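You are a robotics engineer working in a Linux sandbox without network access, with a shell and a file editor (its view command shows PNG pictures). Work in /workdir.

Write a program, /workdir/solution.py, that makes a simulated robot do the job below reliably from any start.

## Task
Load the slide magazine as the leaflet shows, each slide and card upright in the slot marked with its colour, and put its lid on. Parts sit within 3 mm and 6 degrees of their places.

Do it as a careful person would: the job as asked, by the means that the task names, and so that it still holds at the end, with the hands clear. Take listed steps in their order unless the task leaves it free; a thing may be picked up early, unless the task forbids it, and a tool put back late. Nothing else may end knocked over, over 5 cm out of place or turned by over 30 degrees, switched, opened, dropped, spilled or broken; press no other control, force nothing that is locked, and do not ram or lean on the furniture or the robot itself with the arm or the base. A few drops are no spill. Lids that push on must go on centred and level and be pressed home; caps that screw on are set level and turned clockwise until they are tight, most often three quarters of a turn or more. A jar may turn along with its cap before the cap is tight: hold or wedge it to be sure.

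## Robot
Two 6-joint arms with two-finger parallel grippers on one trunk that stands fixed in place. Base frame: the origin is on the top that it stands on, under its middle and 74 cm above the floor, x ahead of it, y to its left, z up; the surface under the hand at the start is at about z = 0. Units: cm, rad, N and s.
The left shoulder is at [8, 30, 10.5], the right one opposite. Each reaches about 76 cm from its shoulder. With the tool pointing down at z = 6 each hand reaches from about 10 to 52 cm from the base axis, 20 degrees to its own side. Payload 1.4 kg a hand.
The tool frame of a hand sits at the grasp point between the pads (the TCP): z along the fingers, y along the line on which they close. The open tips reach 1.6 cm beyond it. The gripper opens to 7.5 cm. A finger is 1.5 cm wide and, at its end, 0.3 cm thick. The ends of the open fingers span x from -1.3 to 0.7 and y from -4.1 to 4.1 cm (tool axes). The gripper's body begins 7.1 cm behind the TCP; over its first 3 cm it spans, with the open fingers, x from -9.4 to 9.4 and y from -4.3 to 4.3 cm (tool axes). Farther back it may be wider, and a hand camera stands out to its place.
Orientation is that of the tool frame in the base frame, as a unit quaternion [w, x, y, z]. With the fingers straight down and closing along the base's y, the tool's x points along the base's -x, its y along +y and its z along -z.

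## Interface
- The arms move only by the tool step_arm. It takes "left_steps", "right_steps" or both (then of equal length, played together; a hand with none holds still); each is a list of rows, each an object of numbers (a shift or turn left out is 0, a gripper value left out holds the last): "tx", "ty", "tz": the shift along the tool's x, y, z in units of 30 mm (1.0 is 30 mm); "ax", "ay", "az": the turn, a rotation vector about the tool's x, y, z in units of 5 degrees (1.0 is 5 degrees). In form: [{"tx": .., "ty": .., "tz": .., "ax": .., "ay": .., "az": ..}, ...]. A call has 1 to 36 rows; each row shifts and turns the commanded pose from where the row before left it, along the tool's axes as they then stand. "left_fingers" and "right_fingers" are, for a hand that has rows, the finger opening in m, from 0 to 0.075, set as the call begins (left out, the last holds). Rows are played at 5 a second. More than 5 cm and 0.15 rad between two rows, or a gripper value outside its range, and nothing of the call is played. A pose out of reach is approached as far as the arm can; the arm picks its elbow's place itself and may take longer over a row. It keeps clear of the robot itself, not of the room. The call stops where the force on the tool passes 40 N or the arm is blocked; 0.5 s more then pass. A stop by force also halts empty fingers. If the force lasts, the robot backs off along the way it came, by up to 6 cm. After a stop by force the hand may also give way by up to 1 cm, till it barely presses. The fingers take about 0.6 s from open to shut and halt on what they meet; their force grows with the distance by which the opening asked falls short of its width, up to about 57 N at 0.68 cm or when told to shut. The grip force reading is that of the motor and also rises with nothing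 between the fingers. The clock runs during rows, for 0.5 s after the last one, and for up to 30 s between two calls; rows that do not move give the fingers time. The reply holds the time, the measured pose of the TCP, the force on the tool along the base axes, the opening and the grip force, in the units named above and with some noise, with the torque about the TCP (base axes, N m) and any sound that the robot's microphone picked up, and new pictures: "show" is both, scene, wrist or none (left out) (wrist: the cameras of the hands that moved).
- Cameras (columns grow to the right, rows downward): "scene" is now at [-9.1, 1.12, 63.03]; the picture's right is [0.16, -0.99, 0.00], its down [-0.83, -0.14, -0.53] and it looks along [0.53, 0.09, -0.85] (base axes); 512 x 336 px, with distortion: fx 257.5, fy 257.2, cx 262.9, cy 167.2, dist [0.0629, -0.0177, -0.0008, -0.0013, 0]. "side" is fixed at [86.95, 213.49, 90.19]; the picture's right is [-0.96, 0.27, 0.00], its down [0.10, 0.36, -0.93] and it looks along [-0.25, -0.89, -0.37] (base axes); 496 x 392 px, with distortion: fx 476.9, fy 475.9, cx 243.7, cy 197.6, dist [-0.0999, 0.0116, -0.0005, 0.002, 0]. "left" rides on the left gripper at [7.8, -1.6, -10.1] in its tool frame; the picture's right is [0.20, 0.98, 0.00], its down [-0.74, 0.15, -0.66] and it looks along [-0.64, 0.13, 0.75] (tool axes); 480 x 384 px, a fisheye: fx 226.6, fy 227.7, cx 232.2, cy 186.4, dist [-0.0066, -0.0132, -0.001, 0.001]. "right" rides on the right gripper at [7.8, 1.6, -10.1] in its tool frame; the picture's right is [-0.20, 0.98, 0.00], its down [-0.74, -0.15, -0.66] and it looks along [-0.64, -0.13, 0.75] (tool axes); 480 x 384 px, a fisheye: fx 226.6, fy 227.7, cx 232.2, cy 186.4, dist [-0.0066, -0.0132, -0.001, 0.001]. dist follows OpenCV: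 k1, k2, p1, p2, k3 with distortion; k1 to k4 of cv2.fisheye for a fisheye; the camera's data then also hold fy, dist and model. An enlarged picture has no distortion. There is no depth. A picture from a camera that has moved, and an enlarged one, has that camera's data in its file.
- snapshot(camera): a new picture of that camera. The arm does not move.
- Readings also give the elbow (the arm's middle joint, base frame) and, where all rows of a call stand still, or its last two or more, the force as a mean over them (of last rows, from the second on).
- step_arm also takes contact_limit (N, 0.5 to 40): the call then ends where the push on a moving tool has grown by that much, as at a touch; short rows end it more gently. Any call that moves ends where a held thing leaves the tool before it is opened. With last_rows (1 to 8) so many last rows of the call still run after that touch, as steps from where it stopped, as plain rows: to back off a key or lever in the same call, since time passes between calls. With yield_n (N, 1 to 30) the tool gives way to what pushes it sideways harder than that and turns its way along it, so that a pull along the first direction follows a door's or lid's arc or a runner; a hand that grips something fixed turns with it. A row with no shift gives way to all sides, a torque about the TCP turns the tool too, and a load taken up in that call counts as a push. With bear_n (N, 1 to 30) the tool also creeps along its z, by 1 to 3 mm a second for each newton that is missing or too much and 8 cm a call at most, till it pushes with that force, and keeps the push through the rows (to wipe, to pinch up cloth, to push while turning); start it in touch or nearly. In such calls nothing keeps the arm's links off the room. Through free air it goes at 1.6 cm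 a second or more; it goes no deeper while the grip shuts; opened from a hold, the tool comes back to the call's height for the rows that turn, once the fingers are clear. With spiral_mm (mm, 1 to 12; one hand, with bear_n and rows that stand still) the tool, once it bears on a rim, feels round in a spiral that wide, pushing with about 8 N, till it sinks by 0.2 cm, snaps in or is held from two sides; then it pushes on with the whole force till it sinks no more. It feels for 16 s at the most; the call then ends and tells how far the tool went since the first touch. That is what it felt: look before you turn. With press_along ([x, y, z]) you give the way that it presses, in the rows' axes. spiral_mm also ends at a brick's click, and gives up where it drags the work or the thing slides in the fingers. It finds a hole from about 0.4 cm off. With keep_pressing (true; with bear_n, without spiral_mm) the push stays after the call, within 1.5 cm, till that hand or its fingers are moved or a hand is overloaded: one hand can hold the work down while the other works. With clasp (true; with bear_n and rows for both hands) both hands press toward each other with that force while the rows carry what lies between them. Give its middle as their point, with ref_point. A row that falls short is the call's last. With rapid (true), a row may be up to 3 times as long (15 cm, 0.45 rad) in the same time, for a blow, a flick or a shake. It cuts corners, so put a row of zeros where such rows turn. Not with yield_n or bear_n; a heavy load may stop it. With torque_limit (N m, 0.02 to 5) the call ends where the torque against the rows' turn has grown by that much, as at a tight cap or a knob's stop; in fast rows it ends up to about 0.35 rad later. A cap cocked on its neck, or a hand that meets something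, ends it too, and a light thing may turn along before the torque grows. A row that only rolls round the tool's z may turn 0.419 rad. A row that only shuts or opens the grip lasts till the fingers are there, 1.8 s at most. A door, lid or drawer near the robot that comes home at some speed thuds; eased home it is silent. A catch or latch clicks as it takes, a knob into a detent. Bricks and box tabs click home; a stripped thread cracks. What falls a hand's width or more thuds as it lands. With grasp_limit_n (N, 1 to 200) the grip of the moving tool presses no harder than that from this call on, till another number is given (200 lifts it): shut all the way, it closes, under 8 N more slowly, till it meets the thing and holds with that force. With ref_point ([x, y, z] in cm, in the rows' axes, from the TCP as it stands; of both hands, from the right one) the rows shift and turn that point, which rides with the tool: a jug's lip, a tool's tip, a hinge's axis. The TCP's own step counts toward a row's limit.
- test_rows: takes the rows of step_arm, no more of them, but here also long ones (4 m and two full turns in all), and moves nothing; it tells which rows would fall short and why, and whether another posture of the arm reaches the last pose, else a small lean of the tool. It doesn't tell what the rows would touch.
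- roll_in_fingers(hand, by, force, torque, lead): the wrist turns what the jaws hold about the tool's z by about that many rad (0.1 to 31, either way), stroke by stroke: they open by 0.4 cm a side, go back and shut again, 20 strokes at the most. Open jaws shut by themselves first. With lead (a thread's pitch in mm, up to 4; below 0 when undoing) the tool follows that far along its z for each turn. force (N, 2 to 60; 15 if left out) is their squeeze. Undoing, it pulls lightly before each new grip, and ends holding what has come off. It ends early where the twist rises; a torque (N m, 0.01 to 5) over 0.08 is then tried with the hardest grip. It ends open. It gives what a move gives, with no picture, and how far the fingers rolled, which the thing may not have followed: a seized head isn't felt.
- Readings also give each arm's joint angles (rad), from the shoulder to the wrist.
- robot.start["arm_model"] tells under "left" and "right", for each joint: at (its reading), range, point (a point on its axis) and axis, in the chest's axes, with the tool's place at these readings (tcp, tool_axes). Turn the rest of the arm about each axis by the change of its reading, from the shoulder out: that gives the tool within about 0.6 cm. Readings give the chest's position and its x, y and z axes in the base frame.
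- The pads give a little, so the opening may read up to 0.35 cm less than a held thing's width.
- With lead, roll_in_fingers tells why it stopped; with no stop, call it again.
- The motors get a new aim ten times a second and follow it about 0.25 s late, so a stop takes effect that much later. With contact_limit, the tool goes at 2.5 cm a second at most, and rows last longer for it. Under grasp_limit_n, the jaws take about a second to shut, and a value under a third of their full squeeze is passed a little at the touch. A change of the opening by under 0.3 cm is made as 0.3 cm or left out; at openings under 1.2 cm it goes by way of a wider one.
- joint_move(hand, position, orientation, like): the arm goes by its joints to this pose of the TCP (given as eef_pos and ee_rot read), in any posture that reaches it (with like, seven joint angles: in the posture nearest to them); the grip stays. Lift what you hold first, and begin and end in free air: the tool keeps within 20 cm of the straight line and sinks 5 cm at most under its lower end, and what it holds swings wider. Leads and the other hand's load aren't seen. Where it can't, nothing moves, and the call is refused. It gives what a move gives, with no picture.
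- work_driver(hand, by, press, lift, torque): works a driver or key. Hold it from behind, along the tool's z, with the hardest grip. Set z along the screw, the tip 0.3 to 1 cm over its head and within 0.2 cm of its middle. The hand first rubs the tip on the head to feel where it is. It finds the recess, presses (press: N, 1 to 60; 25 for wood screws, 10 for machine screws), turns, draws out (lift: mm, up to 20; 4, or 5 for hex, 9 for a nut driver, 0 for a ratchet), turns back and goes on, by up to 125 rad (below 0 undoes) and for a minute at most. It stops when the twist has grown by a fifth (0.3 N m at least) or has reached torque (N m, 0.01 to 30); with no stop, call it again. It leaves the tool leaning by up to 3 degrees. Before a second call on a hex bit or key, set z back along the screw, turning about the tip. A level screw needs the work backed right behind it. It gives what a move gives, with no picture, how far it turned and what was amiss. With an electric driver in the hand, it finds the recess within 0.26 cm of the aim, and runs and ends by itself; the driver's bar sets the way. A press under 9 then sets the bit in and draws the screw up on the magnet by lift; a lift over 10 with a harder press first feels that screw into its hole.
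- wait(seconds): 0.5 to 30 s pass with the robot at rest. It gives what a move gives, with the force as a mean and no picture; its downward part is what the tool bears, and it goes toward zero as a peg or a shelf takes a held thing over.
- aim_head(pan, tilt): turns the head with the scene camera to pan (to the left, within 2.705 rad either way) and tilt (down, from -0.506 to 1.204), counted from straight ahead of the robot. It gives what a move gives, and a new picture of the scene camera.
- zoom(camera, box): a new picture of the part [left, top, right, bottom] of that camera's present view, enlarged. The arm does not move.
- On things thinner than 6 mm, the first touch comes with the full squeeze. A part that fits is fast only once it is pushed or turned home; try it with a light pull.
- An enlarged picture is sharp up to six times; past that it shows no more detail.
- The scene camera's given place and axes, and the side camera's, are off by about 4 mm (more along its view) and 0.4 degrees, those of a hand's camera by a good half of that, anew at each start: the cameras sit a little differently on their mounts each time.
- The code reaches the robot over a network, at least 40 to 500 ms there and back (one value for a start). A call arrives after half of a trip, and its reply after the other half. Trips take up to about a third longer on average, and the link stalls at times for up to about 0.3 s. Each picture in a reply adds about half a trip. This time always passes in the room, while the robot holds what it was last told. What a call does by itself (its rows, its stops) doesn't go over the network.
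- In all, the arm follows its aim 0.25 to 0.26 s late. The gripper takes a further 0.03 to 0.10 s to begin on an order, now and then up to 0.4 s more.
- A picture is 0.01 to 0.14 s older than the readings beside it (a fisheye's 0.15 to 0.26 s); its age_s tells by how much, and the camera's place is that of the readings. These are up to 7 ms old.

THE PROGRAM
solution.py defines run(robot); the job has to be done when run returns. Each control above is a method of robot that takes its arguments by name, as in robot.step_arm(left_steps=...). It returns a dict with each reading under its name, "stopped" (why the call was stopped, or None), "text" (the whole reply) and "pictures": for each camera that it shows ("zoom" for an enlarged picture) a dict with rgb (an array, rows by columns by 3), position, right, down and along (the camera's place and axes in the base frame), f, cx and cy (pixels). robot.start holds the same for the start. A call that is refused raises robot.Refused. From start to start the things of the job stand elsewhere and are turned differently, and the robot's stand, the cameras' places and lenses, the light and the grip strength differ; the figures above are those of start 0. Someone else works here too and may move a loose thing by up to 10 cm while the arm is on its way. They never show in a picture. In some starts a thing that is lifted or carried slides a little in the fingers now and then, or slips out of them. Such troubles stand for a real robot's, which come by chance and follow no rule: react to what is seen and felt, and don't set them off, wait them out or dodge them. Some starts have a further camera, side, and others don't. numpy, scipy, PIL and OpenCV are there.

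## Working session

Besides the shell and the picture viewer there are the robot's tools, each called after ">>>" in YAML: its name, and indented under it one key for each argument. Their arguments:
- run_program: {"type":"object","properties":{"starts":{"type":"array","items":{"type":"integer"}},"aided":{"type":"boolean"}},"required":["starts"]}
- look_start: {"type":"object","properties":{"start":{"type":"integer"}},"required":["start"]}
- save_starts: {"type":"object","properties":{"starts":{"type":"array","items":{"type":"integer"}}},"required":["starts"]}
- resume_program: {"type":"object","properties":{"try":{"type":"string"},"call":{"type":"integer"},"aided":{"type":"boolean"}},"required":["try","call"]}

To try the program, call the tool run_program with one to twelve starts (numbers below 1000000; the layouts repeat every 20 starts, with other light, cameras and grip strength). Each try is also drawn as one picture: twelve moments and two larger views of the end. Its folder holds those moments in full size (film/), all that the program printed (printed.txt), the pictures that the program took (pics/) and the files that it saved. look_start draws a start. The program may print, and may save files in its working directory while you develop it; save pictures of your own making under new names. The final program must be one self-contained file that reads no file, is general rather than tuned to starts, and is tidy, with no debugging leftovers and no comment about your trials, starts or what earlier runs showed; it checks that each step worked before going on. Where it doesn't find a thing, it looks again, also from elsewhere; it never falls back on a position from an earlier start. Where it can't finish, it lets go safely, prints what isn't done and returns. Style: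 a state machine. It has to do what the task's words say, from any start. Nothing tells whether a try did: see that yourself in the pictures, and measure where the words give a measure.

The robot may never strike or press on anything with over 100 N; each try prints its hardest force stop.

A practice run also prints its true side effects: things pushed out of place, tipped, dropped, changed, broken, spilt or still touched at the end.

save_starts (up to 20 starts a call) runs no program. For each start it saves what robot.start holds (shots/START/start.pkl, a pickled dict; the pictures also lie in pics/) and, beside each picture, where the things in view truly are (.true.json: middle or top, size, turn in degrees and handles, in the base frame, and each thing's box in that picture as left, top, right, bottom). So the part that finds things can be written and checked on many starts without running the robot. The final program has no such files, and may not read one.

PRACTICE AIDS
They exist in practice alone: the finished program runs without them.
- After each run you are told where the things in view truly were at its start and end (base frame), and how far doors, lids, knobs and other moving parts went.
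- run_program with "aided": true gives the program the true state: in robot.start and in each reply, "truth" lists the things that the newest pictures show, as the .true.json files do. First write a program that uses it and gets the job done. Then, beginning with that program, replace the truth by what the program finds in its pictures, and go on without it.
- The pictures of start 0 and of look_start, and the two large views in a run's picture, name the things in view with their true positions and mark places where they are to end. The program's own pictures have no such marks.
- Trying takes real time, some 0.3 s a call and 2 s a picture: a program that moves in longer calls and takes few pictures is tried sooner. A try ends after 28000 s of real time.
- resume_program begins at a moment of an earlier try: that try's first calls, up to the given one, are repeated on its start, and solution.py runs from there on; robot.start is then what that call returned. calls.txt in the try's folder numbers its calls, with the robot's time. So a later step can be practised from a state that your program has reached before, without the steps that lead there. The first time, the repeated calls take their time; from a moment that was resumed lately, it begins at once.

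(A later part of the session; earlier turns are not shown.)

```bash
cd /workdir/runs; for s in 100 104; do echo == $s; grep -E "DROP|FOUND|RESULT" 033_start$s/log.txt | cut -c1-190 | sed 's/  */ /g' | head -60; done
```

```text
== 100
[36 82s] DROP brown 0.26 [45.2 22.2 16.2]
[50 102s] FOUND brown True [49.2 28.2 1.8] up [ 0.99 0.01 -0.13] n [ 0.13 -0.24 0.96] None truth ([48.4, 28.4, 1.9], 88.0, 98)
[92 190s] RESULT brown OK 1 ([40.9, 14.6, 4.1], 47.0, 0)
[102 218s] DROP grey 0.58 [47.1 16.5 16.4]
[116 238s] FOUND grey True [50.7 17.2 0.2] up [ 0.45 0.89 -0. ] n [-0. 0. 1.] None truth ([49.5, 17.4, 0.2], 153.0, 90)
[159 342s] RESULT grey OK 1 ([40.4, 15.3, 4.1], 47.0, 0)
[170 371s] DROP pink 0.69 [41.4 16.3 13. ]
[215 453s] FOUND pink True [59. 20.7 0.1] up [-0.72 0.7 -0. ] n [-0. -0. 1.] None truth ([58.0, 20.3, 0.2], 46.0, 90)
[261 556s] RESULT pink OK 3 ([39.9, 15.8, 4.1], -133.0, 1)
[272 583s] DROP green 0.19 [52.1 27.6 14.1]
[284 602s] FOUND green True [49.8 33.6 1.8] up [-0.5 0.77 -0.4 ] n [-0.18 0.36 0.92] None truth ([49.1, 34.1, 1.2], -151.0, 116)
[308 655s] FOUND green True [50.4 33.9 1.1] up [-0.43 0.78 -0.45] n [-0.21 0.39 0.89] None truth ([49.1, 34.1, 1.2], -151.0, 116)
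[425 934s] FOUND green False [28. 39.2 0.1] up [-0.38 -0.93 -0. ] n [ 0. -0. 1.] None truth ([59.1, 32.6, 2.0], -151.0, 64)
[425 934s] RESULT green FAILED ([59.1, 32.6, 2.0], -151.0, 64)
[438 968s] DROP purple 0.75 [34.7 10.7 13.5]
[452 991s] FOUND purple True [21.7 14.3 0.3] up [-0.06 1. 0. ] n [ 0.01 -0. 1. ] None truth ([20.9, 14.3, 0.2], 4.0, 90)
[491 1067s] RESULT purple OK 1 ([38.7, 16.9, 4.1], -133.0, 0)
[503 1094s] DROP orange 0.1 [65.7 35.2 11.8]
[517 1113s] FOUND orange True [62.2 42. 0.9] up [ 0.17 0.98 -0.03] n [0.01 0.03 1. ] None truth ([62.0, 44.0, 0.2], 171.0, 90)
[541 1160s] FOUND orange True [61.5 40.8 0.7] up [-0.11 0.99 -0.03] n [0. 0.03 1. ] None truth ([61.0, 42.6, 0.2], -173.0, 90)
[553 1177s] FOUND orange True [62.3 41.3 0. ] up [-0.11 0.99 -0.02] n [-0.01 0.02 1. ] None truth ([61.0, 42.6, 0.2], -173.0, 90)
[565 1194s] FOUND orange True [62.3 41.3 0. ] up [-0.11 0.99 -0.02] n [-0.01 0.02 1. ] None truth ([61.0, 42.6, 0.2], -173.0, 90)
[577 1210s] FOUND orange True [62.3 41.3 0.1] up [-0.11 0.99 -0.02] n [-0.01 0.02 1. ] None truth ([61.0, 42.6, 0.2], -173.0, 90)
[577 1210s] RESULT orange FAILED ([61.0, 42.6, 0.2], -173.0, 90)
[588 1245s] DROP card 0.66 [30.1 7.8 14.8]
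[602 1262s] FOUND card True [30.5 7.8 3.1] up [ 0.74 0.68 -0. ] n [-0.3 0.33 0.89] None truth ([30.6, 9.0, 2.0], 134.0, 90)
[652 1363s] FOUND card False [31.1 8.8 2.9] up [0.73 0.69 0. ] n [-0.3 0.32 0.9 ] None truth ([30.6, 8.9, 2.0], 134.0, 90)
[705 1462s] FOUND card False [31. 8.8 2.9] up [0.73 0.69 0. ] n [-0.31 0.32 0.89] None truth ([30.6, 8.9, 2.0], 134.0, 90)
[705 1462s] RESULT card FAILED ([30.6, 8.9, 2.0], 134.0, 90)
[716 1487s] DROP black 0.58 [35.6 16.3 10.7]
[730 1504s] FOUND black True [32.6 10.4 2.6] up [ 0.66 -0.74 0.12] n [-0.1 0.07 0.99] None truth ([31.7, 11.4, 2.6], -137.0, 79)
[773 1611s] RESULT black OK 1 ([36.8, 18.5, 4.1], -133.0, 1)
[783 1637s] DROP teal 0.89 [36.5 19.7 10.4]
[1737 3318s] RESULT teal FAILED ([36.6, 19.3, 2.9], 136.0, 63)
[1750 3348s] DROP red 0.1 [64.1 27.5 12.4]
[1782 3418s] FOUND red False [66.9 31.7 4.4] up [ 0. -0. 1.] n [ 0.47 -0.88 -0. ] rack truth ([61.4, 30.1, 4.5], -151.0, 0)
[1816 3497s] FOUND red False [66. 30.6 4.4] up [ 0. -0. 1.] n [ 0.47 -0.88 -0. ] rack truth ([61.4, 30.1, 4.5], -151.0, 0)
[1816 3497s] RESULT red FAILED ([61.4, 30.1, 4.5], -151.0, 0)
[1829 3527s] DROP white 0.07 [27.5 0.7 11.8]
[1874 3607s] FOUND white False [25.2 -2.3 4.5] up [0.01 0. 1. ] n [ 0.68 -0.74 -0. ] rack truth ([26.0, 5.1, 1.6], 134.0, 90)
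[1918 3696s] FOUND white False [25.6 -1.7 4.5] up [ 0.04 -0.04 1. ] n [ 0.67 -0.74 -0.06] rack truth ([26.0, 5.1, 1.6], 134.0, 90)
[1918 3696s] RESULT white FAILED ([26.0, 5.1, 1.6], 134.0, 90)
[1930 3723s] DROP blue 0.07 [20.9 1.9 12.1]
[1942 3742s] FOUND blue True [20.6 -0.6 3.1] up [0.99 0.02 0.11] n [-0.11 0.1 0.99] None truth ([19.9, -0.4, 2.8], -90.0, 83)
[2009 3889s] FOUND blue False [35.8 20.4 4.7] up [0.01 0.01 1. ] n [-0.71 0.7 0. ] magazine truth ([34.8, 20.7, 4.8], -134.0, 4)
[2042 3943s] RESULT blue OK 2 ([34.8, 20.8, 4.1], -134.0, 0)
[2054 3979s] DROP yellow 0.86 [32.8 19.3 12.3]
[2068 3999s] FOUND yellow True [17.6 12.1 0.4] up [ 0.57 0.82 -0.01] n [0.02 0. 1. ] None truth ([17.0, 12.1, 0.2], 146.0, 90)
[2097 4054s] RESULT yellow OK 1 ([34.1, 21.3, 4.1], 46.0, 0)
[2116 4100s] DROP card 0.38 [49.9 23.7 15.2]
[2130 4116s] FOUND card True [50. 25.9 2.3] up [ 0.41 -0.78 0.48] n [-0.22 0.43 0.88] None truth ([49.5, 26.8, 2.3], -152.0, 62)
[2156 4165s] RESULT card OK 1 ([33.5, 21.8, 4.6], -134.0, 0)
[2166 4189s] DROP lid 0.36 [35.2 -1.5 13. ]
[2179 4204s] FOUND lid True [ 28.6 -10.1 6.5] up [ 0.04 -0.1 0.99] n [0.26 0.96 0.08] None truth ([30.0, -10.1, 3.6], 162.0, 0)
[2193 4231s] FOUND lid True [ 30.6 -10.9 3.6] up [-0. 0.01 1. ] n [-0.32 -0.95 0.01] None truth ([30.0, -10.1, 3.6], 162.0, 0)
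[2213 4271s] FOUND lid True [33.2 -9.4 3.5] up [-0.01 0.01 1. ] n [-0.13 -0.99 0.01] None truth ([32.4, -8.7, 3.6], 173.0, 0)
[2234 4311s] FOUND lid True [34.3 -5.4 3.5] up [-0. 0.01 1. ] n [-0.11 -0.99 0.01] None truth ([33.5, -4.8, 3.6], 175.0, 0)
[2265 4369s] RESULT lid OK 4 ([37.3, 18.3, 6.2], -133.0, 0)
== 104
[39 77s] DROP brown 0.29 [ 29.8 -12.9 14.9]
[60 104s] FOUND brown True [ 20.3 -10. 1.5] up [-0.43 -0.77 -0.47] n [-0.24 -0.41 0.88] None truth ([20.6, -10.5, 0.6], -37.0, 100)
[77 144s] FOUND brown True [ 20.6 -10.3 0.8] up [-0.6 -0.78 -0.15] n [-0.08 -0.13 0.99] None truth ([20.6, -10.5, 0.6], -37.0, 100)
[94 182s] FOUND brown True [ 20.4 -10.3 1.2] up [-0.56 -0.76 -0.34] n [-0.21 -0.27 0.94] None truth ([20.6, -10.5, 0.6], -37.0, 100)
[154 316s] FOUND brown False [ 22.8 -47.2 0.2] up [-0.72 -0.7 0. ] n [0. 0. 1.] None truth ([16.2, -40.7, 0.2], -49.0, 90)
[194 390s] FOUND brown False [ 22.8 -47.2 0.2] up [-0.72 -0.7 0. ] n [0. 0. 1.] None truth ([16.2, -40.7, 0.2], -49.0, 90)
[194 390s] RESULT brown FAILED ([16.2, -40.7, 0.2], -49.0, 90)
[205 416s] DROP grey 0.11 [23.3 -0.4 12.8]
[219 436s] FOUND grey True [19. -0.6 3.1] up [-0.71 -0.67 -0.22] n [-0.11 -0.21 0.97] None truth ([19.2, -0.8, 2.8], -46.0, 103)
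[234 482s] FOUND grey True [18.9 -0.6 3.3] up [-0.72 -0.66 -0.21] n [-0.09 -0.21 0.97] None truth ([19.2, -0.8, 2.8], -46.0, 103)
[320 654s] FOUND grey True [ 33. -22.5 4.1] up [0.6 0.8 0.04] n [-0.02 -0.03 1. ] None truth ([33.3, -22.7, 3.9], 143.0, 87)
[343 704s] FOUND grey True [ 33.1 -22.5 3.8] up [0.61 0.79 0.05] n [-0.04 -0.03 1. ] None truth ([33.3, -22.6, 3.9], 142.0, 87)
[343 704s] RESULT grey FAILED ([33.3, -22.6, 3.9], 142.0, 87)
[353 732s] DROP pink 0.08 [27.9 -4.2 12. ]
[367 751s] FOUND pink True [28.7 0.8 1.9] up [ 0.93 0.06 -0.37] n [0.32 0.41 0.86] None truth ([28.9, 0.7, 1.9], -78.0, 111)
[396 829s] FOUND pink True [ 33.1 -22.4 3.8] up [0.61 0.79 0.02] n [-0.02 -0.01 1. ] None truth ([28.2, 0.8, 1.7], -128.0, 90)
[418 866s] FOUND pink True [ 33. -22.4 4. ] up [0.61 0.79 0.02] n [-0.01 -0.01 1. ] None truth ([28.2, 0.8, 1.7], -128.0, 90)
[1379 2567s] RESULT pink FAILED ([28.2, 0.8, 1.7], -128.0, 90)
[1393 2600s] DROP green 0.2 [23.1 -8.5 13.8]
[1405 2620s] FOUND green True [ 30. -13.3 0.4] up [ 0.72 -0.7 -0.02] n [ 0. -0.02 1. ] None truth ([30.3, -13.5, 0.2], -135.0, 90)
[1429 2683s] FOUND green True [ 29.7 -13.7 0.5] up [ 0.56 -0.83 -0.01] n [ 0.02 -0. 1. ] None truth ([30.1, -13.9, 0.2], -146.0, 90)
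[1451 2734s] FOUND green True [ 30.5 -13.1 0.6] up [ 0.59 -0.8 -0.11] n [ 0.08 -0.08 0.99] None truth ([31.0, -13.4, 0.2], -146.0, 90)
[1549 2943s] FOUND green True [ 32.4 -23.4 4. ] up [0.56 0.83 0. ] n [-0. 0. 1.] None truth ([32.4, -23.5, 4.3], -34.0, 90)
[1830 3570s] RESULT green FAILED ([23.4, -47.4, 0.5], 134.0, 90)
[1841 3599s] DROP purple 0.14 [ 53.9 -42.5 11.4]
[1853 3618s] FOUND purple True [ 52.6 -49.5 2.9] up [ 0.13 -0.98 -0.16] n [-0.12 -0.18 0.98] None truth ([52.8, -49.6, 2.9], 6.0, 99)
[1900 3714s] RESULT purple OK 1 ([32.4, -22.6, 4.1], 151.0, 0)
[1912 3746s] DROP orange 0.54 [24.9 -7.8 15.2]
[1926 3764s] FOUND orange True [27.1 -8. 1.8] up [ 0.89 -0.45 -0.05] n [0.19 0.26 0.95] None truth ([27.3, -8.2, 1.8], -116.0, 93)
[1973 3860s] RESULT orange OK 1 ([32.0, -23.4, 4.1], -29.0, 0)
[1985 3892s] DROP card 0.31 [21.1 -6.3 14.9]
[1999 3910s] FOUND card True [16.5 -0.4 2.1] up [-0.38 0.91 -0.16] n [0.17 0.23 0.96] None truth ([16.6, -0.2, 1.8], -160.0, 99)
[2023 3972s] FOUND card True [16.4 -0.4 2.3] up [-0.37 0.91 -0.17] n [0.17 0.24 0.95] None truth ([16.6, -0.2, 1.8], -160.0, 99)
[3112 6019s] RESULT card FAILED ([35.6, -60.2, 0.2], -136.0, 90)
[3124 6048s] DROP black 0.44 [ 36.1 -32.2 14.8]
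[3138 6064s] FOUND black True [ 43.8 -44. 4. ] up [ 0.56 0.78 -0.27] n [0.18 0.2 0.96] None truth ([46.1, -46.0, 1.7], 144.0, 107)
[3154 6098s] FOUND black True [ 43. -43.5 4.9] up [ 0.59 0.74 -0.33] n [0.26 0.21 0.94] None truth ([46.1, -46.0, 1.7], 144.0, 107)
[3169 6134s] FOUND black True [ 42.8 -43.3 5.2] up [ 0.59 0.74 -0.32] n [0.26 0.2 0.94] None truth ([46.1, -46.0, 1.7], 144.0, 107)
[3191 6194s] FOUND black True [ 42.2 -42.9 5.8] up [ 0.57 0.77 -0.29] n [0.25 0.17 0.95] None truth ([46.1, -46.0, 1.7], 144.0, 107)
[3206 6229s] FOUND black True [ 43.6 -43.9 4.3] up [ 0.57 0.77 -0.28] n [0.23 0.18 0.96] None truth ([46.1, -46.0, 1.7], 144.0, 107)
[3206 6229s] RESULT black FAILED ([46.1, -46.0, 1.7], 144.0, 107)
[3217 6255s] DROP teal 0.32 [ 38.5 -32.1 10.7]
[3231 6270s] FOUND teal True [ 40.4 -25.6 1.1] up [0.16 0.98 0.15] n [ 0.22 -0.18 0.96] None truth ([40.7, -25.7, 1.1], -7.0, 82)
[3282 6375s] RESULT teal OK 1 ([32.1, -24.4, 4.1], -38.0, 0)
[3293 6402s] DROP red 0.1 [17.5 4.9 12.7]
[3329 6462s] FOUND red False [13.7 7.8 4.5] up [0. 0. 1.] n [ 0.6 0.8 -0. ] rack truth ([9.9, 10.6, 4.5], -127.0, 90)
[3371 6539s] FOUND red False [13.4 7.9 4.5] up [-0.01 -0.02 1. ] n [0.6 0.8 0.02] rack truth ([9.9, 10.6, 4.5], -127.0, 90)
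[3371 6539s] RESULT red FAILED ([9.9, 10.6, 4.5], -127.0, 90)
[3382 6561s] DROP white 0.47 [ 40.2 -32.1 11.9]
[3425 6624s] FOUND white False [ 49.3 -43.3 4.5] up [ 0. -0. 1.] n [0.58 0.81 0. ] rack truth ([43.9, -35.6, 2.5], -37.0, 0)
[3468 6690s] FOUND white False [ 49.2 -43.3 4.5] up [ 0. -0. 1.] n [0.59 0.81 0. ] rack truth ([43.9, -35.6, 2.5], -37.0, 0)
[3468 6690s] RESULT white FAILED ([43.9, -35.6, 2.5], -37.0, 0)
[3479 6713s] DROP blue 0.28 [ 44.3 -39.8 12.3]
[3498 6734s] FOUND blue True [ 44.8 -44.7 3. ] up [-0.57 -0.77 0.29] n [0.19 0.22 0.96] None truth ([46.0, -45.6, 1.9], -36.0, 74)
[3539 6810s] FOUND blue False [ 45.5 -45.5 2.2] up [-0.56 -0.78 0.28] n [0.17 0.22 0.96] None truth ([44.9, -44.8, 1.9], -36.0, 73)
[4397 8429s] RESULT blue FAILED ([31.1, -55.9, 0.2], -136.0, 90)
[4408 8453s] DROP yellow 0.32 [ 39. -38.2 11. ]
[4422 8467s] FOUND yellow True [ 38.7 -39.9 3.2] up [-0.82 0.58 0.01] n [-0.26 -0.38 0.89] None truth ([39.9, -40.6, 2.0], 54.0, 90)
[4468 8554s] RESULT yellow OK 1 ([30.1, -26.9, 4.1], -38.0, 1)
[4480 8581s] DROP card 0.7 [ 36. -30.4 13.8]
```

```bash
cd /workdir/runs; grep -l -E "left the tool|has left the fingers" 0[0-2]*/log.txt 03[0-2]*/log.txt 2>/dev/null; for f in $(grep -l -E "left the tool|has left the fingers" 0[0-2]*/log.txt 03[0-2]*/log.txt); do echo == $f; grep -B4 -m2 -E "STOPPED.*left the tool|has left the fingers" $f | cut -c1-170; done; ls -d 0*/ | wc -l; cat ../dev/slips.py
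```

```text
024_start1208/log.txt
027_start2/log.txt
027_start8/log.txt
032_start3017/log.txt
032_start3200/log.txt
032_start4117/log.txt
== 024_start1208/log.txt
[402 728s]   #378   lid      s=0.68 c=0.75 n=74 d=[-0.05  0.06  0.09  0.11  0.02  0.19] sd=[0.13 0.11 0.08] x2=2
[402 728s]   #379 W lid      s=0.68 c=0.79 n=74 d=[-0.06  0.07  0.08  0.12  0.06  0.3 ] sd=[1.21 1.21 0.08] x2=1
[403 730s]     nudge [-0.34 -0.18 -0.13 -0.06 -0.01 -0.75] -> [-0.03 -0.16  0.09 -0.33 -0.52  0.47] [ 0 -4  2 -9 19 13] lag [ -3  20   2   4 -10  -6] [ -2 -16   0  13  23
[404 731s]     nudge [-0.03 -0.16  0.09 -0.33 -0.52  0.47] -> [ 0.1  -0.08  0.06 -0.07 -0.83  0.93] [ 0  0  0  0 11  2] lag [ -2 -16   0  13  23   6] [-2 -9  0 28 18  3] 
[406 736s] STOPPED step_arm stopped in row 6 (left hand): the held thing left the tool; the commanded pose is now the measured one
== 027_start2/log.txt
[118 252s]   #95   rack     s=0.72 c=0.60 n=106 d=[-0.07 -0.03  0.02 -0.03  0.05  0.05] sd=[0.11 0.1  0.05] x2=1
[118 252s]   #96 W rack     s=0.71 c=0.60 n=106 d=[-0.12 -0.05  0.01 -0.11  0.06  0.05] sd=[1.2  1.2  0.05] x2=0
[118 252s]   #97   pink     s=0.83 c=0.58 n=28 d=[-0.01  0.    0.   -0.06 -0.01 -0.09] sd=[0.07 0.05 0.04] x2=0
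[119 256s]     nudge [-0.12 -0.13 -0.1  -0.37  0.06  0.05] -> [ 0.05  0.   -0.1   0.05 -0.23 -0.08] [ 3 -1  2 -9  1  0] lag [  2   9  12 -12  13  16] [-1  6  5 -9  4  5] 
[124 267s] PRINT Trouble: the pink slide has left the fingers
== 027_start8/log.txt
[109 200s]   #90   rack     s=0.64 c=0.43 n=150 d=[ 0.01 -0.06  0.02  0.06 -0.03  0.05] sd=[0.11 0.11 0.06] x2=1
[109 200s]   #91 W rack     s=0.64 c=0.43 n=150 d=[ 0.01 -0.06  0.02  0.07 -0.03  0.06] sd=[1.2  1.2  0.06] x2=0
[109 200s]   #92   pink     s=0.83 c=0.53 n=22 d=[-0.   -0.01  0.01  0.06 -0.14 -0.  ] sd=[0.09 0.05 0.04] x2=0
[110 205s]     nudge [ 0.05 -0.2  -0.02  0.01 -0.19 -0.2 ] -> [ 0.09  0.06  0.05  0.53 -0.15 -0.05] [-2  3 -5  3  9 -3] lag [-10  -9   6  -8   9  -8] [ -1 -10  12  -9  20
[115 215s] PRINT Trouble: the pink slide has left the fingers
== 032_start3017/log.txt
[324 664s]     nudge [ 0.24 -1.03  0.72 -2.72 -0.9   1.08] -> [ 0.25 -1.    0.71 -2.45 -1.2   0.73] [ 1  0  0 -1  1  9] lag [ -4  13   9 -62 -31  15] [ -4   4   9 -62 -32
[325 666s]     nudge [ 0.25 -1.    0.71 -2.45 -1.2   0.73] -> [ 0.25 -0.98  0.73 -2.52 -1.12  0.9 ] [ 0  0 -1  1  0 -3] lag [ -4   4   9 -62 -32   8] [ -4   4  10 -62 -32
[326 668s]     nudge [ 0.25 -0.98  0.73 -2.52 -1.12  0.9 ] -> [ 0.25 -1.    0.72 -2.53 -1.11  0.83] [-1  0  0  0  0  0] lag [ -4   4  10 -62 -32 -14] [ -2   4  10 -60 -32
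[326 668s] INSERT right white op=4.93 off=[0.32 0.7  3.07 1.27 0.71 0.86]
[327 671s] STOPPED step_arm stopped in row 12 (right hand): the held thing left the tool; the commanded pose is now the measured one
== 032_start3200/log.txt
[324 605s]   #301   yellow   s=0.88 c=0.82 n=23 d=[-0.01  0.01 -0.01 -0.01 -0.47 -0.09] sd=[0.11 0.03 0.09] x2=1
[324 605s]   #302 W yellow   s=0.87 c=0.82 n=23 d=[-0.05  0.    0.06 -0.04 -0.78 -0.01] sd=[0.41 0.03 0.36] x2=0
[324 605s] CARRY left yellow op=0.23 off=[-18.41  -2.32   6.4    0.67  -0.71 176.21]
[324 605s]     route 0.1s len 2.74/2.70 floor [-0.   0.2] -0.0 things 2.4
[325 607s] STOPPED step_arm stopped in row 5 (left hand): the held thing left the tool; the commanded pose is now the measured one
== 032_start4117/log.txt
[445 887s]   #378   lid      s=0.70 c=0.93 n=72 d=[-0.03 -0.04  0.01 -0.61  0.18 -0.07] sd=[0.04 0.14 0.09] x2=1
[445 887s]   #379 W lid      s=0.70 c=0.93 n=72 d=[-0.02 -0.04  0.02 -0.64  0.16 -0.07] sd=[0.04 0.68 0.36] x2=0
[445 887s] CARRY right lid op=1.13 off=[ -9.16 -21.15   5.24  -0.04   0.4  -32.2 ]
[445 887s]     route 0.1s len 1.34/1.26 floor [-0.2  0.2] -0.2 things 0.6
[446 890s] STOPPED step_arm stopped in row 8 (right hand): the held thing left the tool; the commanded pose is now the measured one
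94
import sys,glob,re,numpy as np
for r in sys.argv[1:]:
  for d in sorted(glob.glob(f'/workdir/runs/{int(r):03d}_start*')):
    state='';out=[];rows=[];first=False
    for l in open(d+'/log.txt'):
        m=re.match(r'\[(\d+) (\d+)s\] (.*)',l)
        if not m: continue
        t=m[3];w=t.split()[0]
        if w.isupper() and w not in('PRINT',): state=w
        f=re.match(r'\s+#(\d+) (W| ) (\w+)\s+s=(\S+) c=(\S+) n=(\S+) d=\[(.*?)\].*x2=(\S+)',t)
        if not f or f[3] in('rack','magazine') or state not in('GRASP','CARRY','ALIGN','SET_DOWN'): continue
        s,c,dv=float(f[4]),float(f[5]),np.array([float(x) for x in f[7].split()])
        if f[2]=='W':
            v=dv if s+c>prev[0]+prev[1]+.07 and s>prev[0] else prev[2]
            if state!='GRASP' and (abs(v[[0,2]]).max()>.12 or abs(v[4])>2) or state=='GRASP' and (abs(v[[0,2]]).max()>.3 or abs(v[4])>3): out.append(f'#{f[1]} {state[:3]} {f[3][:4]} {v[[0,2,4]].round(1).tolist()}')
        prev=(s,c,dv)
    print(d.split('/')[-1],'; '.join(out))
```

```bash
cd /workdir/runs; for s in 113 117; do echo == $s; grep -E "DROP|FOUND|RESULT" 033_start$s/log.txt | cut -c1-190 | sed 's/  */ /g; s/ up \[.*\] n \[/ n [/' | head -56; done
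```

```text
== 113
[38 80s] DROP brown 0.16 [19.4 3.9 11.9]
[82 151s] FOUND brown False [22.9 9.6 3.3] n [ 0.93 -0.37 -0. ] rack truth ([13.9, -4.0, 2.9], 88.0, 63)
[127 230s] FOUND brown False [23.1 9.5 3.3] n [ 0.93 -0.37 -0. ] rack truth ([13.9, -4.0, 2.9], 88.0, 63)
[127 230s] RESULT brown FAILED ([13.9, -4.0, 2.9], 88.0, 63)
[140 258s] DROP grey 0.06 [30.9 19.1 16.5]
[154 279s] FOUND grey True [30. 19. 2.5] n [ 0.02 -0.01 1. ] None truth ([30.5, 19.1, 2.2], -111.0, 90)
[180 338s] FOUND grey True [30.3 18.6 2.5] n [0.02 0. 1. ] None truth ([30.5, 19.1, 2.2], -111.0, 90)
[244 459s] RESULT grey OK 2 ([13.5, -10.6, 4.1], -2.0, 1)
[256 492s] DROP pink 0.53 [16.2 1.8 16.2]
[269 511s] FOUND pink True [23.4 -2.8 0.2] n [0.01 0.01 1. ] None truth ([23.7, -2.5, 0.2], -123.0, 90)
[473 982s] RESULT pink FAILED ([30.0, -51.1, 0.2], 134.0, 90)
[487 1015s] DROP green 0.26 [20.1 9.6 12.3]
[513 1074s] FOUND green False [26.5 16.7 3.3] n [ 0.93 -0.38 0. ] rack truth ([19.0, 7.1, 2.5], 151.0, 90)
[539 1140s] FOUND green False [26.6 16.9 3.3] n [ 0.93 -0.38 0. ] rack truth ([19.0, 7.1, 2.5], 151.0, 90)
[539 1140s] RESULT green FAILED ([19.0, 7.1, 2.5], 151.0, 90)
[552 1168s] DROP purple 0.31 [ 31.1 -21.7 14.4]
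[584 1233s] FOUND purple False [ 32.2 -36.3 4.5] n [ 1. 0.02 -0.01] rack truth ([37.1, -30.7, 0.2], 42.0, 90)
[617 1306s] FOUND purple False [ 32.1 -36.3 4.5] n [ 1. 0.02 -0.03] rack truth ([37.1, -30.7, 0.2], 42.0, 90)
[617 1306s] RESULT purple FAILED ([37.1, -30.7, 0.2], 42.0, 90)
[628 1330s] DROP orange 0.77 [20.6 -2.6 14.6]
[642 1348s] FOUND orange True [20.7 3.9 1.3] n [0.22 0.29 0.93] None truth ([20.9, 4.0, 1.0], -127.0, 90)
[687 1441s] RESULT orange OK 1 ([13.6, -7.4, 4.1], -2.0, 0)
[702 1477s] DROP card 0.53 [ 27.1 -16.1 14.3]
[716 1494s] FOUND card True [ 28.2 -20. 2.9] n [0.59 0.09 0.8 ] None truth ([28.5, -19.6, 2.0], 2.0, 90)
[747 1541s] FOUND card True [ 28.3 -20. 4.3] n [0.36 0.12 0.92] None truth ([28.7, -19.9, 2.0], 1.0, 90)
[779 1599s] FOUND card True [ 28.1 -20. 3.7] n [0.38 0.29 0.87] None truth ([28.7, -19.9, 2.0], 1.0, 90)
[803 1648s] FOUND card True [ 28.3 -20.2 3.9] n [0.32 0.13 0.94] None truth ([28.7, -19.9, 2.0], 1.0, 90)
[853 1745s] FOUND card False [ 27. -20.9 3.7] n [0.31 0.16 0.94] None truth ([28.7, -19.9, 2.0], 1.0, 90)
[853 1745s] RESULT card FAILED ([28.7, -19.9, 2.0], 1.0, 90)
[864 1771s] DROP black 0.9 [13.8 -4.7 11.5]
[927 1864s] FOUND black True [ 1.2 -4.8 0.7] n [0.21 0.04 0.98] None truth ([2.1, -5.9, 2.3], -69.0, 90)
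[960 1925s] FOUND black False [ 1.2 -4.8 0.7] n [0.21 0.04 0.98] None truth ([2.1, -5.9, 2.3], -69.0, 90)
[993 1978s] FOUND black False [ 1.2 -4.8 0.7] n [0.21 0.04 0.98] None truth ([2.1, -5.9, 2.3], -69.0, 90)
[993 1978s] RESULT black FAILED ([2.1, -5.9, 2.3], -69.0, 90)
[1006 2007s] DROP teal 0.9 [14.3 -4. 11.4]
[1037 2055s] FOUND teal True [ 6.9 -6.6 1.2] n [-0.39 0.03 0.92] None truth ([6.9, -6.7, 1.3], 25.0, 98)
[1052 2086s] FOUND teal True [ 6.7 -6.5 2.2] n [-0.12 -0.12 0.99] None truth ([6.9, -6.7, 1.3], 25.0, 98)
[1066 2115s] FOUND teal True [ 6.7 -6.5 2.2] n [ 0.05 -0.01 1. ] None truth ([6.9, -6.7, 1.3], 25.0, 98)
[1076 2127s] FOUND teal True [ 6.7 -6.6 2.1] n [-0.01 0.17 0.99] None truth ([6.9, -6.7, 1.3], 25.0, 98)
[1076 2127s] RESULT teal FAILED ([6.9, -6.7, 1.3], 25.0, 98)
[1087 2153s] DROP red 0.05 [37.6 22.2 11.7]
[1119 2214s] FOUND red False [37.4 25.5 4.5] n [ 0.93 -0.38 -0.01] rack truth ([32.7, 23.4, 2.0], -112.0, 116)
[1154 2289s] FOUND red False [37.3 25.6 4.5] n [ 0.92 -0.38 0.07] rack truth ([32.7, 23.4, 2.0], -112.0, 116)
[1154 2289s] RESULT red FAILED ([32.7, 23.4, 2.0], -112.0, 116)
[1168 2316s] DROP white 0.21 [ 30.3 -18.4 14.1]
[1217 2386s] FOUND white False [ 32.1 -28.2 4.3] n [ 1. 0.03 -0. ] rack truth ([28.7, -23.9, 2.3], -88.0, 116)
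[1261 2457s] FOUND white False [ 32.1 -28.2 4.3] n [ 1. 0.03 -0. ] rack truth ([28.7, -23.9, 2.3], -88.0, 116)
[1261 2457s] RESULT white FAILED ([28.7, -23.9, 2.3], -88.0, 116)
[1274 2484s] DROP blue 0.31 [ 24.9 -22.8 14.1]
[1304 2540s] FOUND blue False [ 25.6 -32.5 3.1] n [ 1. 0.03 -0. ] rack truth ([28.9, -29.2, 2.0], 92.0, 116)
[1340 2605s] FOUND blue False [ 25.6 -32.5 3.1] n [ 1. 0.03 -0. ] rack truth ([28.9, -29.2, 2.0], 92.0, 116)
[1340 2605s] RESULT blue FAILED ([28.9, -29.2, 2.0], 92.0, 116)
[1352 2628s] DROP yellow 0.18 [ 24.3 -18.3 13.1]
[1466 2860s] FOUND yellow True [23.6 -9.7 2.2] n [ 0.04 -0.06 1. ] None truth ([24.7, -10.0, 0.2], 60.0, 90)
[1489 2918s] FOUND yellow True [ 24.5 -10. 0.5] n [ 0.01 -0.03 1. ] None truth ([24.7, -10.0, 0.2], 60.0, 90)
[1587 3115s] FOUND yellow False [13.9 -1.9 4.8] n [0.04 1. 0. ] magazine truth ([13.8, -1.9, 4.9], 178.0, 4)
== 117
[36 77s] DROP brown 0.39 [ 27.9 -16.3 15.1]
[50 96s] FOUND brown True [ 37.9 -16.3 0.4] n [ 0. -0.02 1. ] None truth ([39.2, -16.1, 0.2], -32.0, 90)
[123 247s] RESULT brown OK 1 ([22.9, -24.1, 4.1], -138.0, 0)
[132 270s] DROP grey 0.02 [26.4 -2. 11.4]
[146 292s] FOUND grey True [24.7 -3.8 2.3] n [-0.26 -0.44 0.86] None truth ([26.3, -3.6, 2.0], -30.0, 116)
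[199 408s] RESULT grey OK 1 ([21.8, -23.0, 5.2], 42.0, 44)
[208 430s] DROP pink 0.02 [32.6 -6. 11. ]
[220 451s] FOUND pink True [30.1 2.4 0.4] n [0.02 0.03 1. ] None truth ([31.8, 2.7, 0.2], -8.0, 90)
[269 566s] FOUND pink True [29.1 12.5 0.2] n [ 0.01 -0.01 1. ] None truth ([30.6, 12.9, 0.2], 131.0, 90)
[291 634s] FOUND pink True [30.6 10.6 0.1] n [ 0.01 -0.01 1. ] None truth ([32.0, 11.1, 0.2], 129.0, 90)
[418 895s] FOUND pink True [ 19.4 -22.5 4.2] n [-0.12 0.02 0.99] None truth ([20.8, -22.0, 4.5], -165.0, 60)
[418 895s] RESULT pink FAILED ([20.8, -22.0, 4.5], -165.0, 60)
[427 920s] DROP green 0.02 [25.9 -9.9 11.1]
[451 977s] FOUND green False [26.3 -8.7 3.3] n [0.5 0.86 0. ] rack truth ([27.3, -8.6, 4.5], -31.0, 0)
[480 1046s] FOUND green False [26.5 -7.6 3.3] n [0.5 0.86 0.01] rack truth ([27.3, -8.6, 4.5], -31.0, 0)
[480 1046s] RESULT green FAILED ([27.3, -8.6, 4.5], -31.0, 0)
[491 1073s] DROP purple 0.83 [ 26.3 -43.4 10.9]
[515 1129s] FOUND purple False [ 58. -39.7 4.5] n [0.28 0.96 0. ] rack truth ([28.8, -34.4, 2.5], -64.0, 0)
[540 1194s] FOUND purple False [ 58. -39.8 4.5] n [0.28 0.96 0. ] rack truth ([28.8, -34.4, 2.5], -64.0, 0)
[540 1194s] RESULT purple FAILED ([28.8, -34.4, 2.5], -64.0, 0)
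[551 1217s] DROP orange 0.09 [13.3 -2.5 12.6]
[565 1235s] FOUND orange True [16.1 0. 2.1] n [0.15 0.29 0.95] None truth ([17.2, 1.0, 1.7], -30.0, 107)
[583 1273s] FOUND orange True [16.1 0.1 1.9] n [0.15 0.28 0.95] None truth ([17.2, 1.0, 1.7], -30.0, 107)
[618 1355s] FOUND orange True [ 35.8 -51.1 0.1] n [-0. -0. 1.] None truth ([37.2, -49.8, 0.2], -34.0, 90)
[641 1407s] FOUND orange True [ 33.8 -50.1 0.2] n [-0. -0.01 1. ] None truth ([35.3, -49.0, 0.2], -21.0, 90)
[658 1439s] FOUND orange True [ 33.8 -50.1 0.1] n [-0. -0. 1.] None truth ([35.3, -49.0, 0.2], -21.0, 90)
[658 1439s] RESULT orange FAILED ([35.3, -49.0, 0.2], -21.0, 90)
[669 1467s] DROP card 0.07 [ 58.4 -44.3 12.2]
[690 1491s] FOUND card True [ 53.6 -46.3 5.6] n [ 0.18 -0.54 0.82] None truth ([58.9, -49.4, 1.3], -16.0, 112)
[713 1526s] FOUND card True [ 57.2 -48.6 1.6] n [ 0.04 -0.36 0.93] None truth ([58.9, -49.4, 1.3], -16.0, 112)
[791 1679s] FOUND card True [ 18.7 -21.8 4.8] n [-0.14 0.32 0.94] None truth ([20.3, -21.2, 4.7], 63.0, 63)
[809 1728s] FOUND card True [ 18.7 -21.8 5. ] n [-0.41 0.03 0.91] None truth ([20.3, -21.2, 4.7], 63.0, 63)
[1031 2290s] RESULT card FAILED ([27.0, 17.1, 0.2], 146.0, 90)
[1043 2319s] DROP black 0.44 [ 28.1 -28. 11.7]
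[1055 2336s] FOUND black True [ 33.5 -32. 2.3] n [-0.4 -0.67 0.63] None truth ([34.4, -31.0, 2.5], 94.0, 90)
[1065 2351s] FOUND black True [ 33.5 -32. 2.3] n [-0.4 -0.67 0.63] None truth ([34.4, -31.0, 2.5], 94.0, 90)
[1075 2366s] FOUND black True [ 33.5 -32.1 2.2] n [-0.4 -0.67 0.63] None truth ([34.4, -31.0, 2.5], 94.0, 90)
[1085 2379s] FOUND black True [ 33.5 -32. 2.2] n [-0.4 -0.67 0.63] None truth ([34.4, -31.0, 2.5], 94.0, 90)
[1095 2393s] FOUND black True [ 33.5 -32. 2.3] n [-0.4 -0.67 0.63] None truth ([34.4, -31.0, 2.5], 94.0, 90)
[1095 2393s] RESULT black FAILED ([34.4, -31.0, 2.5], 94.0, 90)
[1105 2417s] DROP teal 0.03 [ 41.1 -32.9 10.6]
[1128 2470s] FOUND teal False [ 42.8 -35.7 4.5] n [0.28 0.96 0. ] rack truth ([44.1, -35.0, 4.5], -16.0, 0)
[2199 4303s] RESULT teal FAILED ([29.5, -42.7, 0.2], -79.0, 90)
[2211 4334s] DROP red 0.63 [ 19. -13.2 13.9]
[2225 4351s] FOUND red True [ 25.5 -16.8 0.5] n [ 0.01 -0.01 1. ] None truth ([26.6, -15.6, 0.2], 149.0, 90)
[2243 4393s] FOUND red True [ 25.4 -16.7 0.4] n [ 0.01 -0.01 1. ] None truth ([26.6, -15.6, 0.2], 149.0, 90)
[2510 4995s] RESULT red FAILED ([47.9, -21.1, 0.2], -76.0, 90)
[2523 5030s] DROP white 0.04 [ 47.7 -34.9 7. ]
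[2555 5090s] FOUND white False [ 50.4 -38.3 4.4] n [ 0.29 0.96 -0. ] rack truth ([49.6, -36.4, 4.5], -16.0, 4)
[2594 5167s] FOUND white False [ 49.9 -38. 4.4] n [ 0.3 0.95 -0.05] rack truth ([49.8, -36.5, 4.5], -16.0, 0)
[2594 5167s] RESULT white FAILED ([49.8, -36.5, 4.5], -16.0, 0)
[2607 5198s] DROP blue 0.93 [ 25.9 -43.3 10.3]
[2634 5255s] FOUND blue False [ 52.4 -45.8 3.2] n [ 0.29 0.96 -0. ] rack truth ([51.3, -76.2, -73.8], 59.0, 90)
[2663 5325s] FOUND blue False [ 52.5 -45.6 3.2] n [ 0.29 0.95 -0.09] rack truth ([51.3, -76.2, -73.8], 59.0, 90)
[2663 5325s] RESULT blue FAILED ([51.3, -76.2, -73.8], 59.0, 90)
[2676 5356s] DROP yellow 0.53 [ 30.1 -23.8 13.6]
```

```bash
cd /workdir/dev; cat fv.py; cat sc.py | head -40; ls ../runs/033_start113/ ../runs/033_start113/scans | head -30; ls ../runs/033_start113/pics | head; sed -n '/^\[1087 /,/^\[1119 /p' ../runs/033_start113/log.txt | cut -c1-200
```

```text
"""fv.py run[:start] cols scale fit numbers -> v/a.png"""
from lib import *
def rdir(a):
    r,_,s=a.partition(':');return sorted(glob.glob(f'/workdir/runs/{int(r):03d}_start{s or "*"}'))[0]
def pic(d,n):
    calls=[int(l.split()[0]) for l in open(d+'/calls.txt') if l.split()[-1] in('zoom','snapshot','aim_head')]
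    fs=sorted((f for f in glob.glob(f'{d}/pics/*.png') if '/000_' not in f),key=lambda f:int(os.path.basename(f).split('_')[0]))
    f=fs[calls.index(n)-len(calls)]
    c=json.load(open(f[:-3]+'json'));c['rgb']=cv2.imread(f)[...,::-1].copy();return Picture(c)
def shape_of(n): return {'magazine':magazine_shape,'rack':rack_shape,'lid':lid_shape}.get(n,lambda:slide_shape(n))()
def fit(d,k):
    z=dict(np.load(f'{d}/fits/{k:04d}.npz'));z['name']=str(z['name']);z['pic']=pic(d,int(z['n']))
    hide=[Box(h[:16].reshape(4,4),h[16:]) for h in z['hide']];shape=shape_of(z['name']);kids=list(zip(z.get('kids',[]),z.get('kidT',[])))
    if z['name']=='rack' and 'kids' not in z:
        from reach import SEAT
        rk='A' if (z['eye']@z['T'])[0,3]>40 else 'B';keep=[]
        for b in hide:
            L=inv(z['T'])@b.T
            if abs(b.half[1]-.13)<.01 and abs(abs(L[1,3])-3.3)<.5 and abs(L[0,3])<14:
                if b.half[0]>2: kids+=[(n.rstrip('AB'),shift(x,3.3 if u else -3.3,4.5 if u else 3.3)) for n,(r,x,u) in SEAT.items() if r==rk and abs(x-L[0,3])<1 and u==(L[1,3]>0)]
            else: keep.append(b)
        hide=keep
    if kids: shape=loaded(shape,[(str(n),T) for n,T in kids])
    z['F']=Fitter(z['pic'],shape,z['T'],hide);return z
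if __name__=='__main__':
    d=rdir(sys.argv[1]);ims=[];s=float(sys.argv[3])
    for a in sys.argv[4:]:
        z=fit(d,int(a.rstrip('r')));im=cv2.resize(z['pic'].rgb[...,::-1],None,fx=s,fy=s,interpolation=cv2.INTER_CUBIC if s>1 else cv2.INTER_AREA)
        if os.environ.get('REFIT'): m=z['F'].find(z['S']);z['fit'],z['score']=m.T,m.score
        if a[-1]!='r': draw(z['F'],z['T'],s,im,(0,0,255));draw(z['F'],z['fit'],s,im)
        ims.append(cv2.putText(im,f"{a} {z['name']} {z['score']:.2f}",(3,16),0,.5,(255,0,255),2))
    mont(ims,int(sys.argv[2]),'/workdir/v/a.png')
from fv import *
LY=pose(turn([np.pi/2,0,0]),(0,0,.15))
cases=[('32:3200',305,'yellow',(24,8)),('32:3017',306,'white',(19,-20)),('32:4117',386,'lid',(33,-30)),('32:4117',380,'lid',(33,-30)),('30:2117',141,'purple',None),('32:3200',305,'brown',(24,8)),('32:3200',305,'card',(24,8)),('32:3200',305,'grey',(28,10)),('32:3200',305,'lid',(26,-4)),('32:3017',306,'grey',(19,-20))]
ims=[]
for r,k,name,at in cases:
    d=rdir(r);z=fit(d,k);eye=z['eye'];F=z['F'];t=time.time()
    if at is None: at=(eye@z['T'])[:2,3]
    hide=[b for b in F.hiding if not(name=='lid' and abs(b.half[1]-6.33)<.1 or name=='lid' and abs(b.half[1]-2.46)<.01)]+([b.at(z['fit']) for b in F.shape.boxes] if z['name']!='lid' else [])
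    gb=[b.at(eye) for b in hide if np.ptp(b.half)>1e-6 and (eye@b.T)[2,3]<8]
    shape=shape_of(name);face=lid_face() if name=='lid' else slide_face(name)
    b=shape.boxes[0];pts=apply(b.T,grid(*[np.linspace(-h,h,7) if h>.5 else [-h] for h in b.half])) if name!='lid' else border(np.linspace(-3.3,3.3,7),np.linspace(-6.35,6.35,11),[0])
    G=Ground(np.r_[at,0],gb);S=Scanner(z['pic'],eye,face,hide);t1=time.time()
    res=S.lying(G,pts,np.eye(4) if name=='lid' else LY,10);t2=time.time()
    im=cv2.resize(z['pic'].rgb[...,::-1],None,fx=1,fy=1);out=[]
    for (v,T),col in zip(res,((0,255,0),(0,0,255),(255,0,0))):
        f=Fitter(z['pic'],shape,inv(eye)@T,hide);m=f.find(spread_of(.3,4),1,600);out.append(f'{v:.2f}/{m.score:.2f}/{S.likeness((eye@m.T)[None])[0]:.2f} {(eye@m.T)[:3,3].round(1)}')
        if len(out)==1 or np.linalg.norm(T[:3,3]-res[0][1][:3,3])>2: draw(f,m.T,1,im,col)
    print(r,name,f'{t1-t:.1f}s {t2-t1:.1f}s',*out)
    ims.append(cv2.putText(im,name,(3,16),0,.5,(255,0,255),2))
mont(ims,4,'/workdir/v/a.png',.75)
../runs/033_start113/:
calls.txt
cp
film
film.png
fits
log.txt
pics
printed.txt
scans
solution.py

../runs/033_start113/scans:
0047.npz
0048.npz
0049.npz
0050.npz
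0051.npz
0053.npz
0054.npz
0055.npz
0056.npz
0057.npz
0060.npz
0061.npz
0062.npz
0063.npz
0064.npz
0068.npz
0069.npz
000_left.json
000_left.png
000_right.json
000_right.png
000_scene.json
000_scene.png
000_side.json
000_side.png
002_left.json
002_left.png
[1087 2153s] DROP red 0.05 [37.6 22.2 11.7]
[1087 2153s] PRINT Trouble: practice drop
[1087 2153s] RECOVER left red op=0.07 off=[-22.91 -27.24   7.57   2.85   0.73  64.92]
[1089 2155s]     route 0.0s len 1.51/1.51 floor [ 5.2 11.1] 5.2 things 6.0
[1090 2160s] SEARCH left red op=0.94
[1091 2160s]   #692   magazine s=0.76 c=0.80 n=216 d=[-0.   -0.    0.   -0.06  0.13  0.05] sd=[0.07 0.07 0.05] x2=1
[1091 2160s]   #693 W magazine s=0.76 c=0.80 n=216 d=[-0.   -0.    0.   -0.06  0.14  0.06] sd=[1.2  1.2  0.05] x2=1
[1092 2160s]   #694   rack     s=0.77 c=0.88 n=242 d=[ 0.01 -0.01 -0.   -0.    0.08 -0.  ] sd=[0.04 0.05 0.05] x2=0
[1092 2160s]   #695 W rack     s=0.77 c=0.88 n=242 d=[ 0.01 -0.01 -0.   -0.01  0.08 -0.  ] sd=[1.2  1.2  0.05] x2=0
[1093 2160s]   #696   rack     s=0.72 c=0.60 n=225 d=[-0.05  0.06  0.01 -0.05 -0.06  0.02] sd=[0.08 0.08 0.04] x2=1
[1093 2160s]   #697 W rack     s=0.71 c=0.60 n=225 d=[-0.06  0.07 -0.   -0.04 -0.05  0.03] sd=[1.2  1.2  0.05] x2=0
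[1094 2160s]   #698   lid      s=0.67 c=0.98 n=138 d=[-0.    0.   -0.   -0.01 -0.03  0.  ] sd=[0.04 0.04 0.04] x2=0
[1094 2160s]   #699 W lid      s=0.67 c=0.98 n=138 d=[-0.    0.01 -0.   -0.01 -0.03  0.  ] sd=[1.2  1.2  0.05] x2=0
[1094 2160s] RETRIEVE left red op=0.94
[1097 2168s]     lead [32.16 30.52  2.53 86.41 53.5  58.92] like 0.17 -> 0.11 sure 0.04 [32.25 30.58  2.61 86.72 53.99 60.35]
[1100 2172s]     lead [ 27.32  19.94   3.02  30.92 -72.85 -94.79] like 0.16 -> 0.04 sure 0.02 [ 26.93  20.37   2.81  25.87 -66.34 -98.95]
[1101 2172s]     lead [ 25.01  13.79   2.61  42.17 -71.91 -96.53] like 0.15 -> 0.13 sure 0.04 [ 24.94  13.78   2.59  43.44 -73.96 -92.96]
[1104 2178s]     route 0.0s len 1.09/1.09 floor [11.1  5.9] 5.9 things 5.9
[1105 2183s]     route 0.0s len 0.89/0.89 floor [6.  5.9] 5.9 things 5.9
[1107 2187s]     route 0.0s len 0.90/0.90 floor [5.9 5.9] 5.9 things 5.9
[1110 2191s]     lead [  32.07   23.29    5.28  -28.95 -103.16 -107.33] like 0.24 -> 0.06 sure 0.01 [  32.25   22.69    5.35  -28.3   -95.85 -106.1 ]
[1111 2191s]     lead [ 25.5   14.56   2.58  48.7  -64.4  -92.67] like 0.13 -> 0.05 sure 0.01 [ 25.75  14.39   2.74  48.34 -64.71 -97.01]
[1112 2191s]     lead [32.23 30.86  2.66 94.77 67.72 53.46] like 0.13 -> 0.14 sure 0.05 [32.25 30.89  2.65 94.42 68.65 53.47]
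[1112 2191s]     route 0.0s len 1.10/1.10 floor [ 5.8 11.1] 5.8 things 5.8
[1113 2198s]     route 0.0s len 1.10/1.10 floor [11.2  6.5] 6.5 things 6.5
[1114 2202s]     route 0.0s len 0.90/0.90 floor [6.5 6.5] 6.5 things 6.5
[1115 2205s]     route 0.0s len 0.91/0.91 floor [6.5 6.5] 6.5 things 6.5
[1118 2208s]     lead [ 26.47  14.04   2.27  54.72 -82.37 -83.51] like 0.13 -> 0.06 sure 0.02 [ 26.66  13.95   2.19  54.06 -82.79 -84.7 ]
[1118 2208s]     route 0.0s len 1.10/1.10 floor [ 6.7 11.1] 6.7 things 6.7
[1119 2214s] FOUND red False [37.4 25.5  4.5] up [ 0.01 -0.    1.  ] n [ 0.93 -0.38 -0.01] rack truth ([32.7, 23.4, 2.0], -112.0, 116)
```

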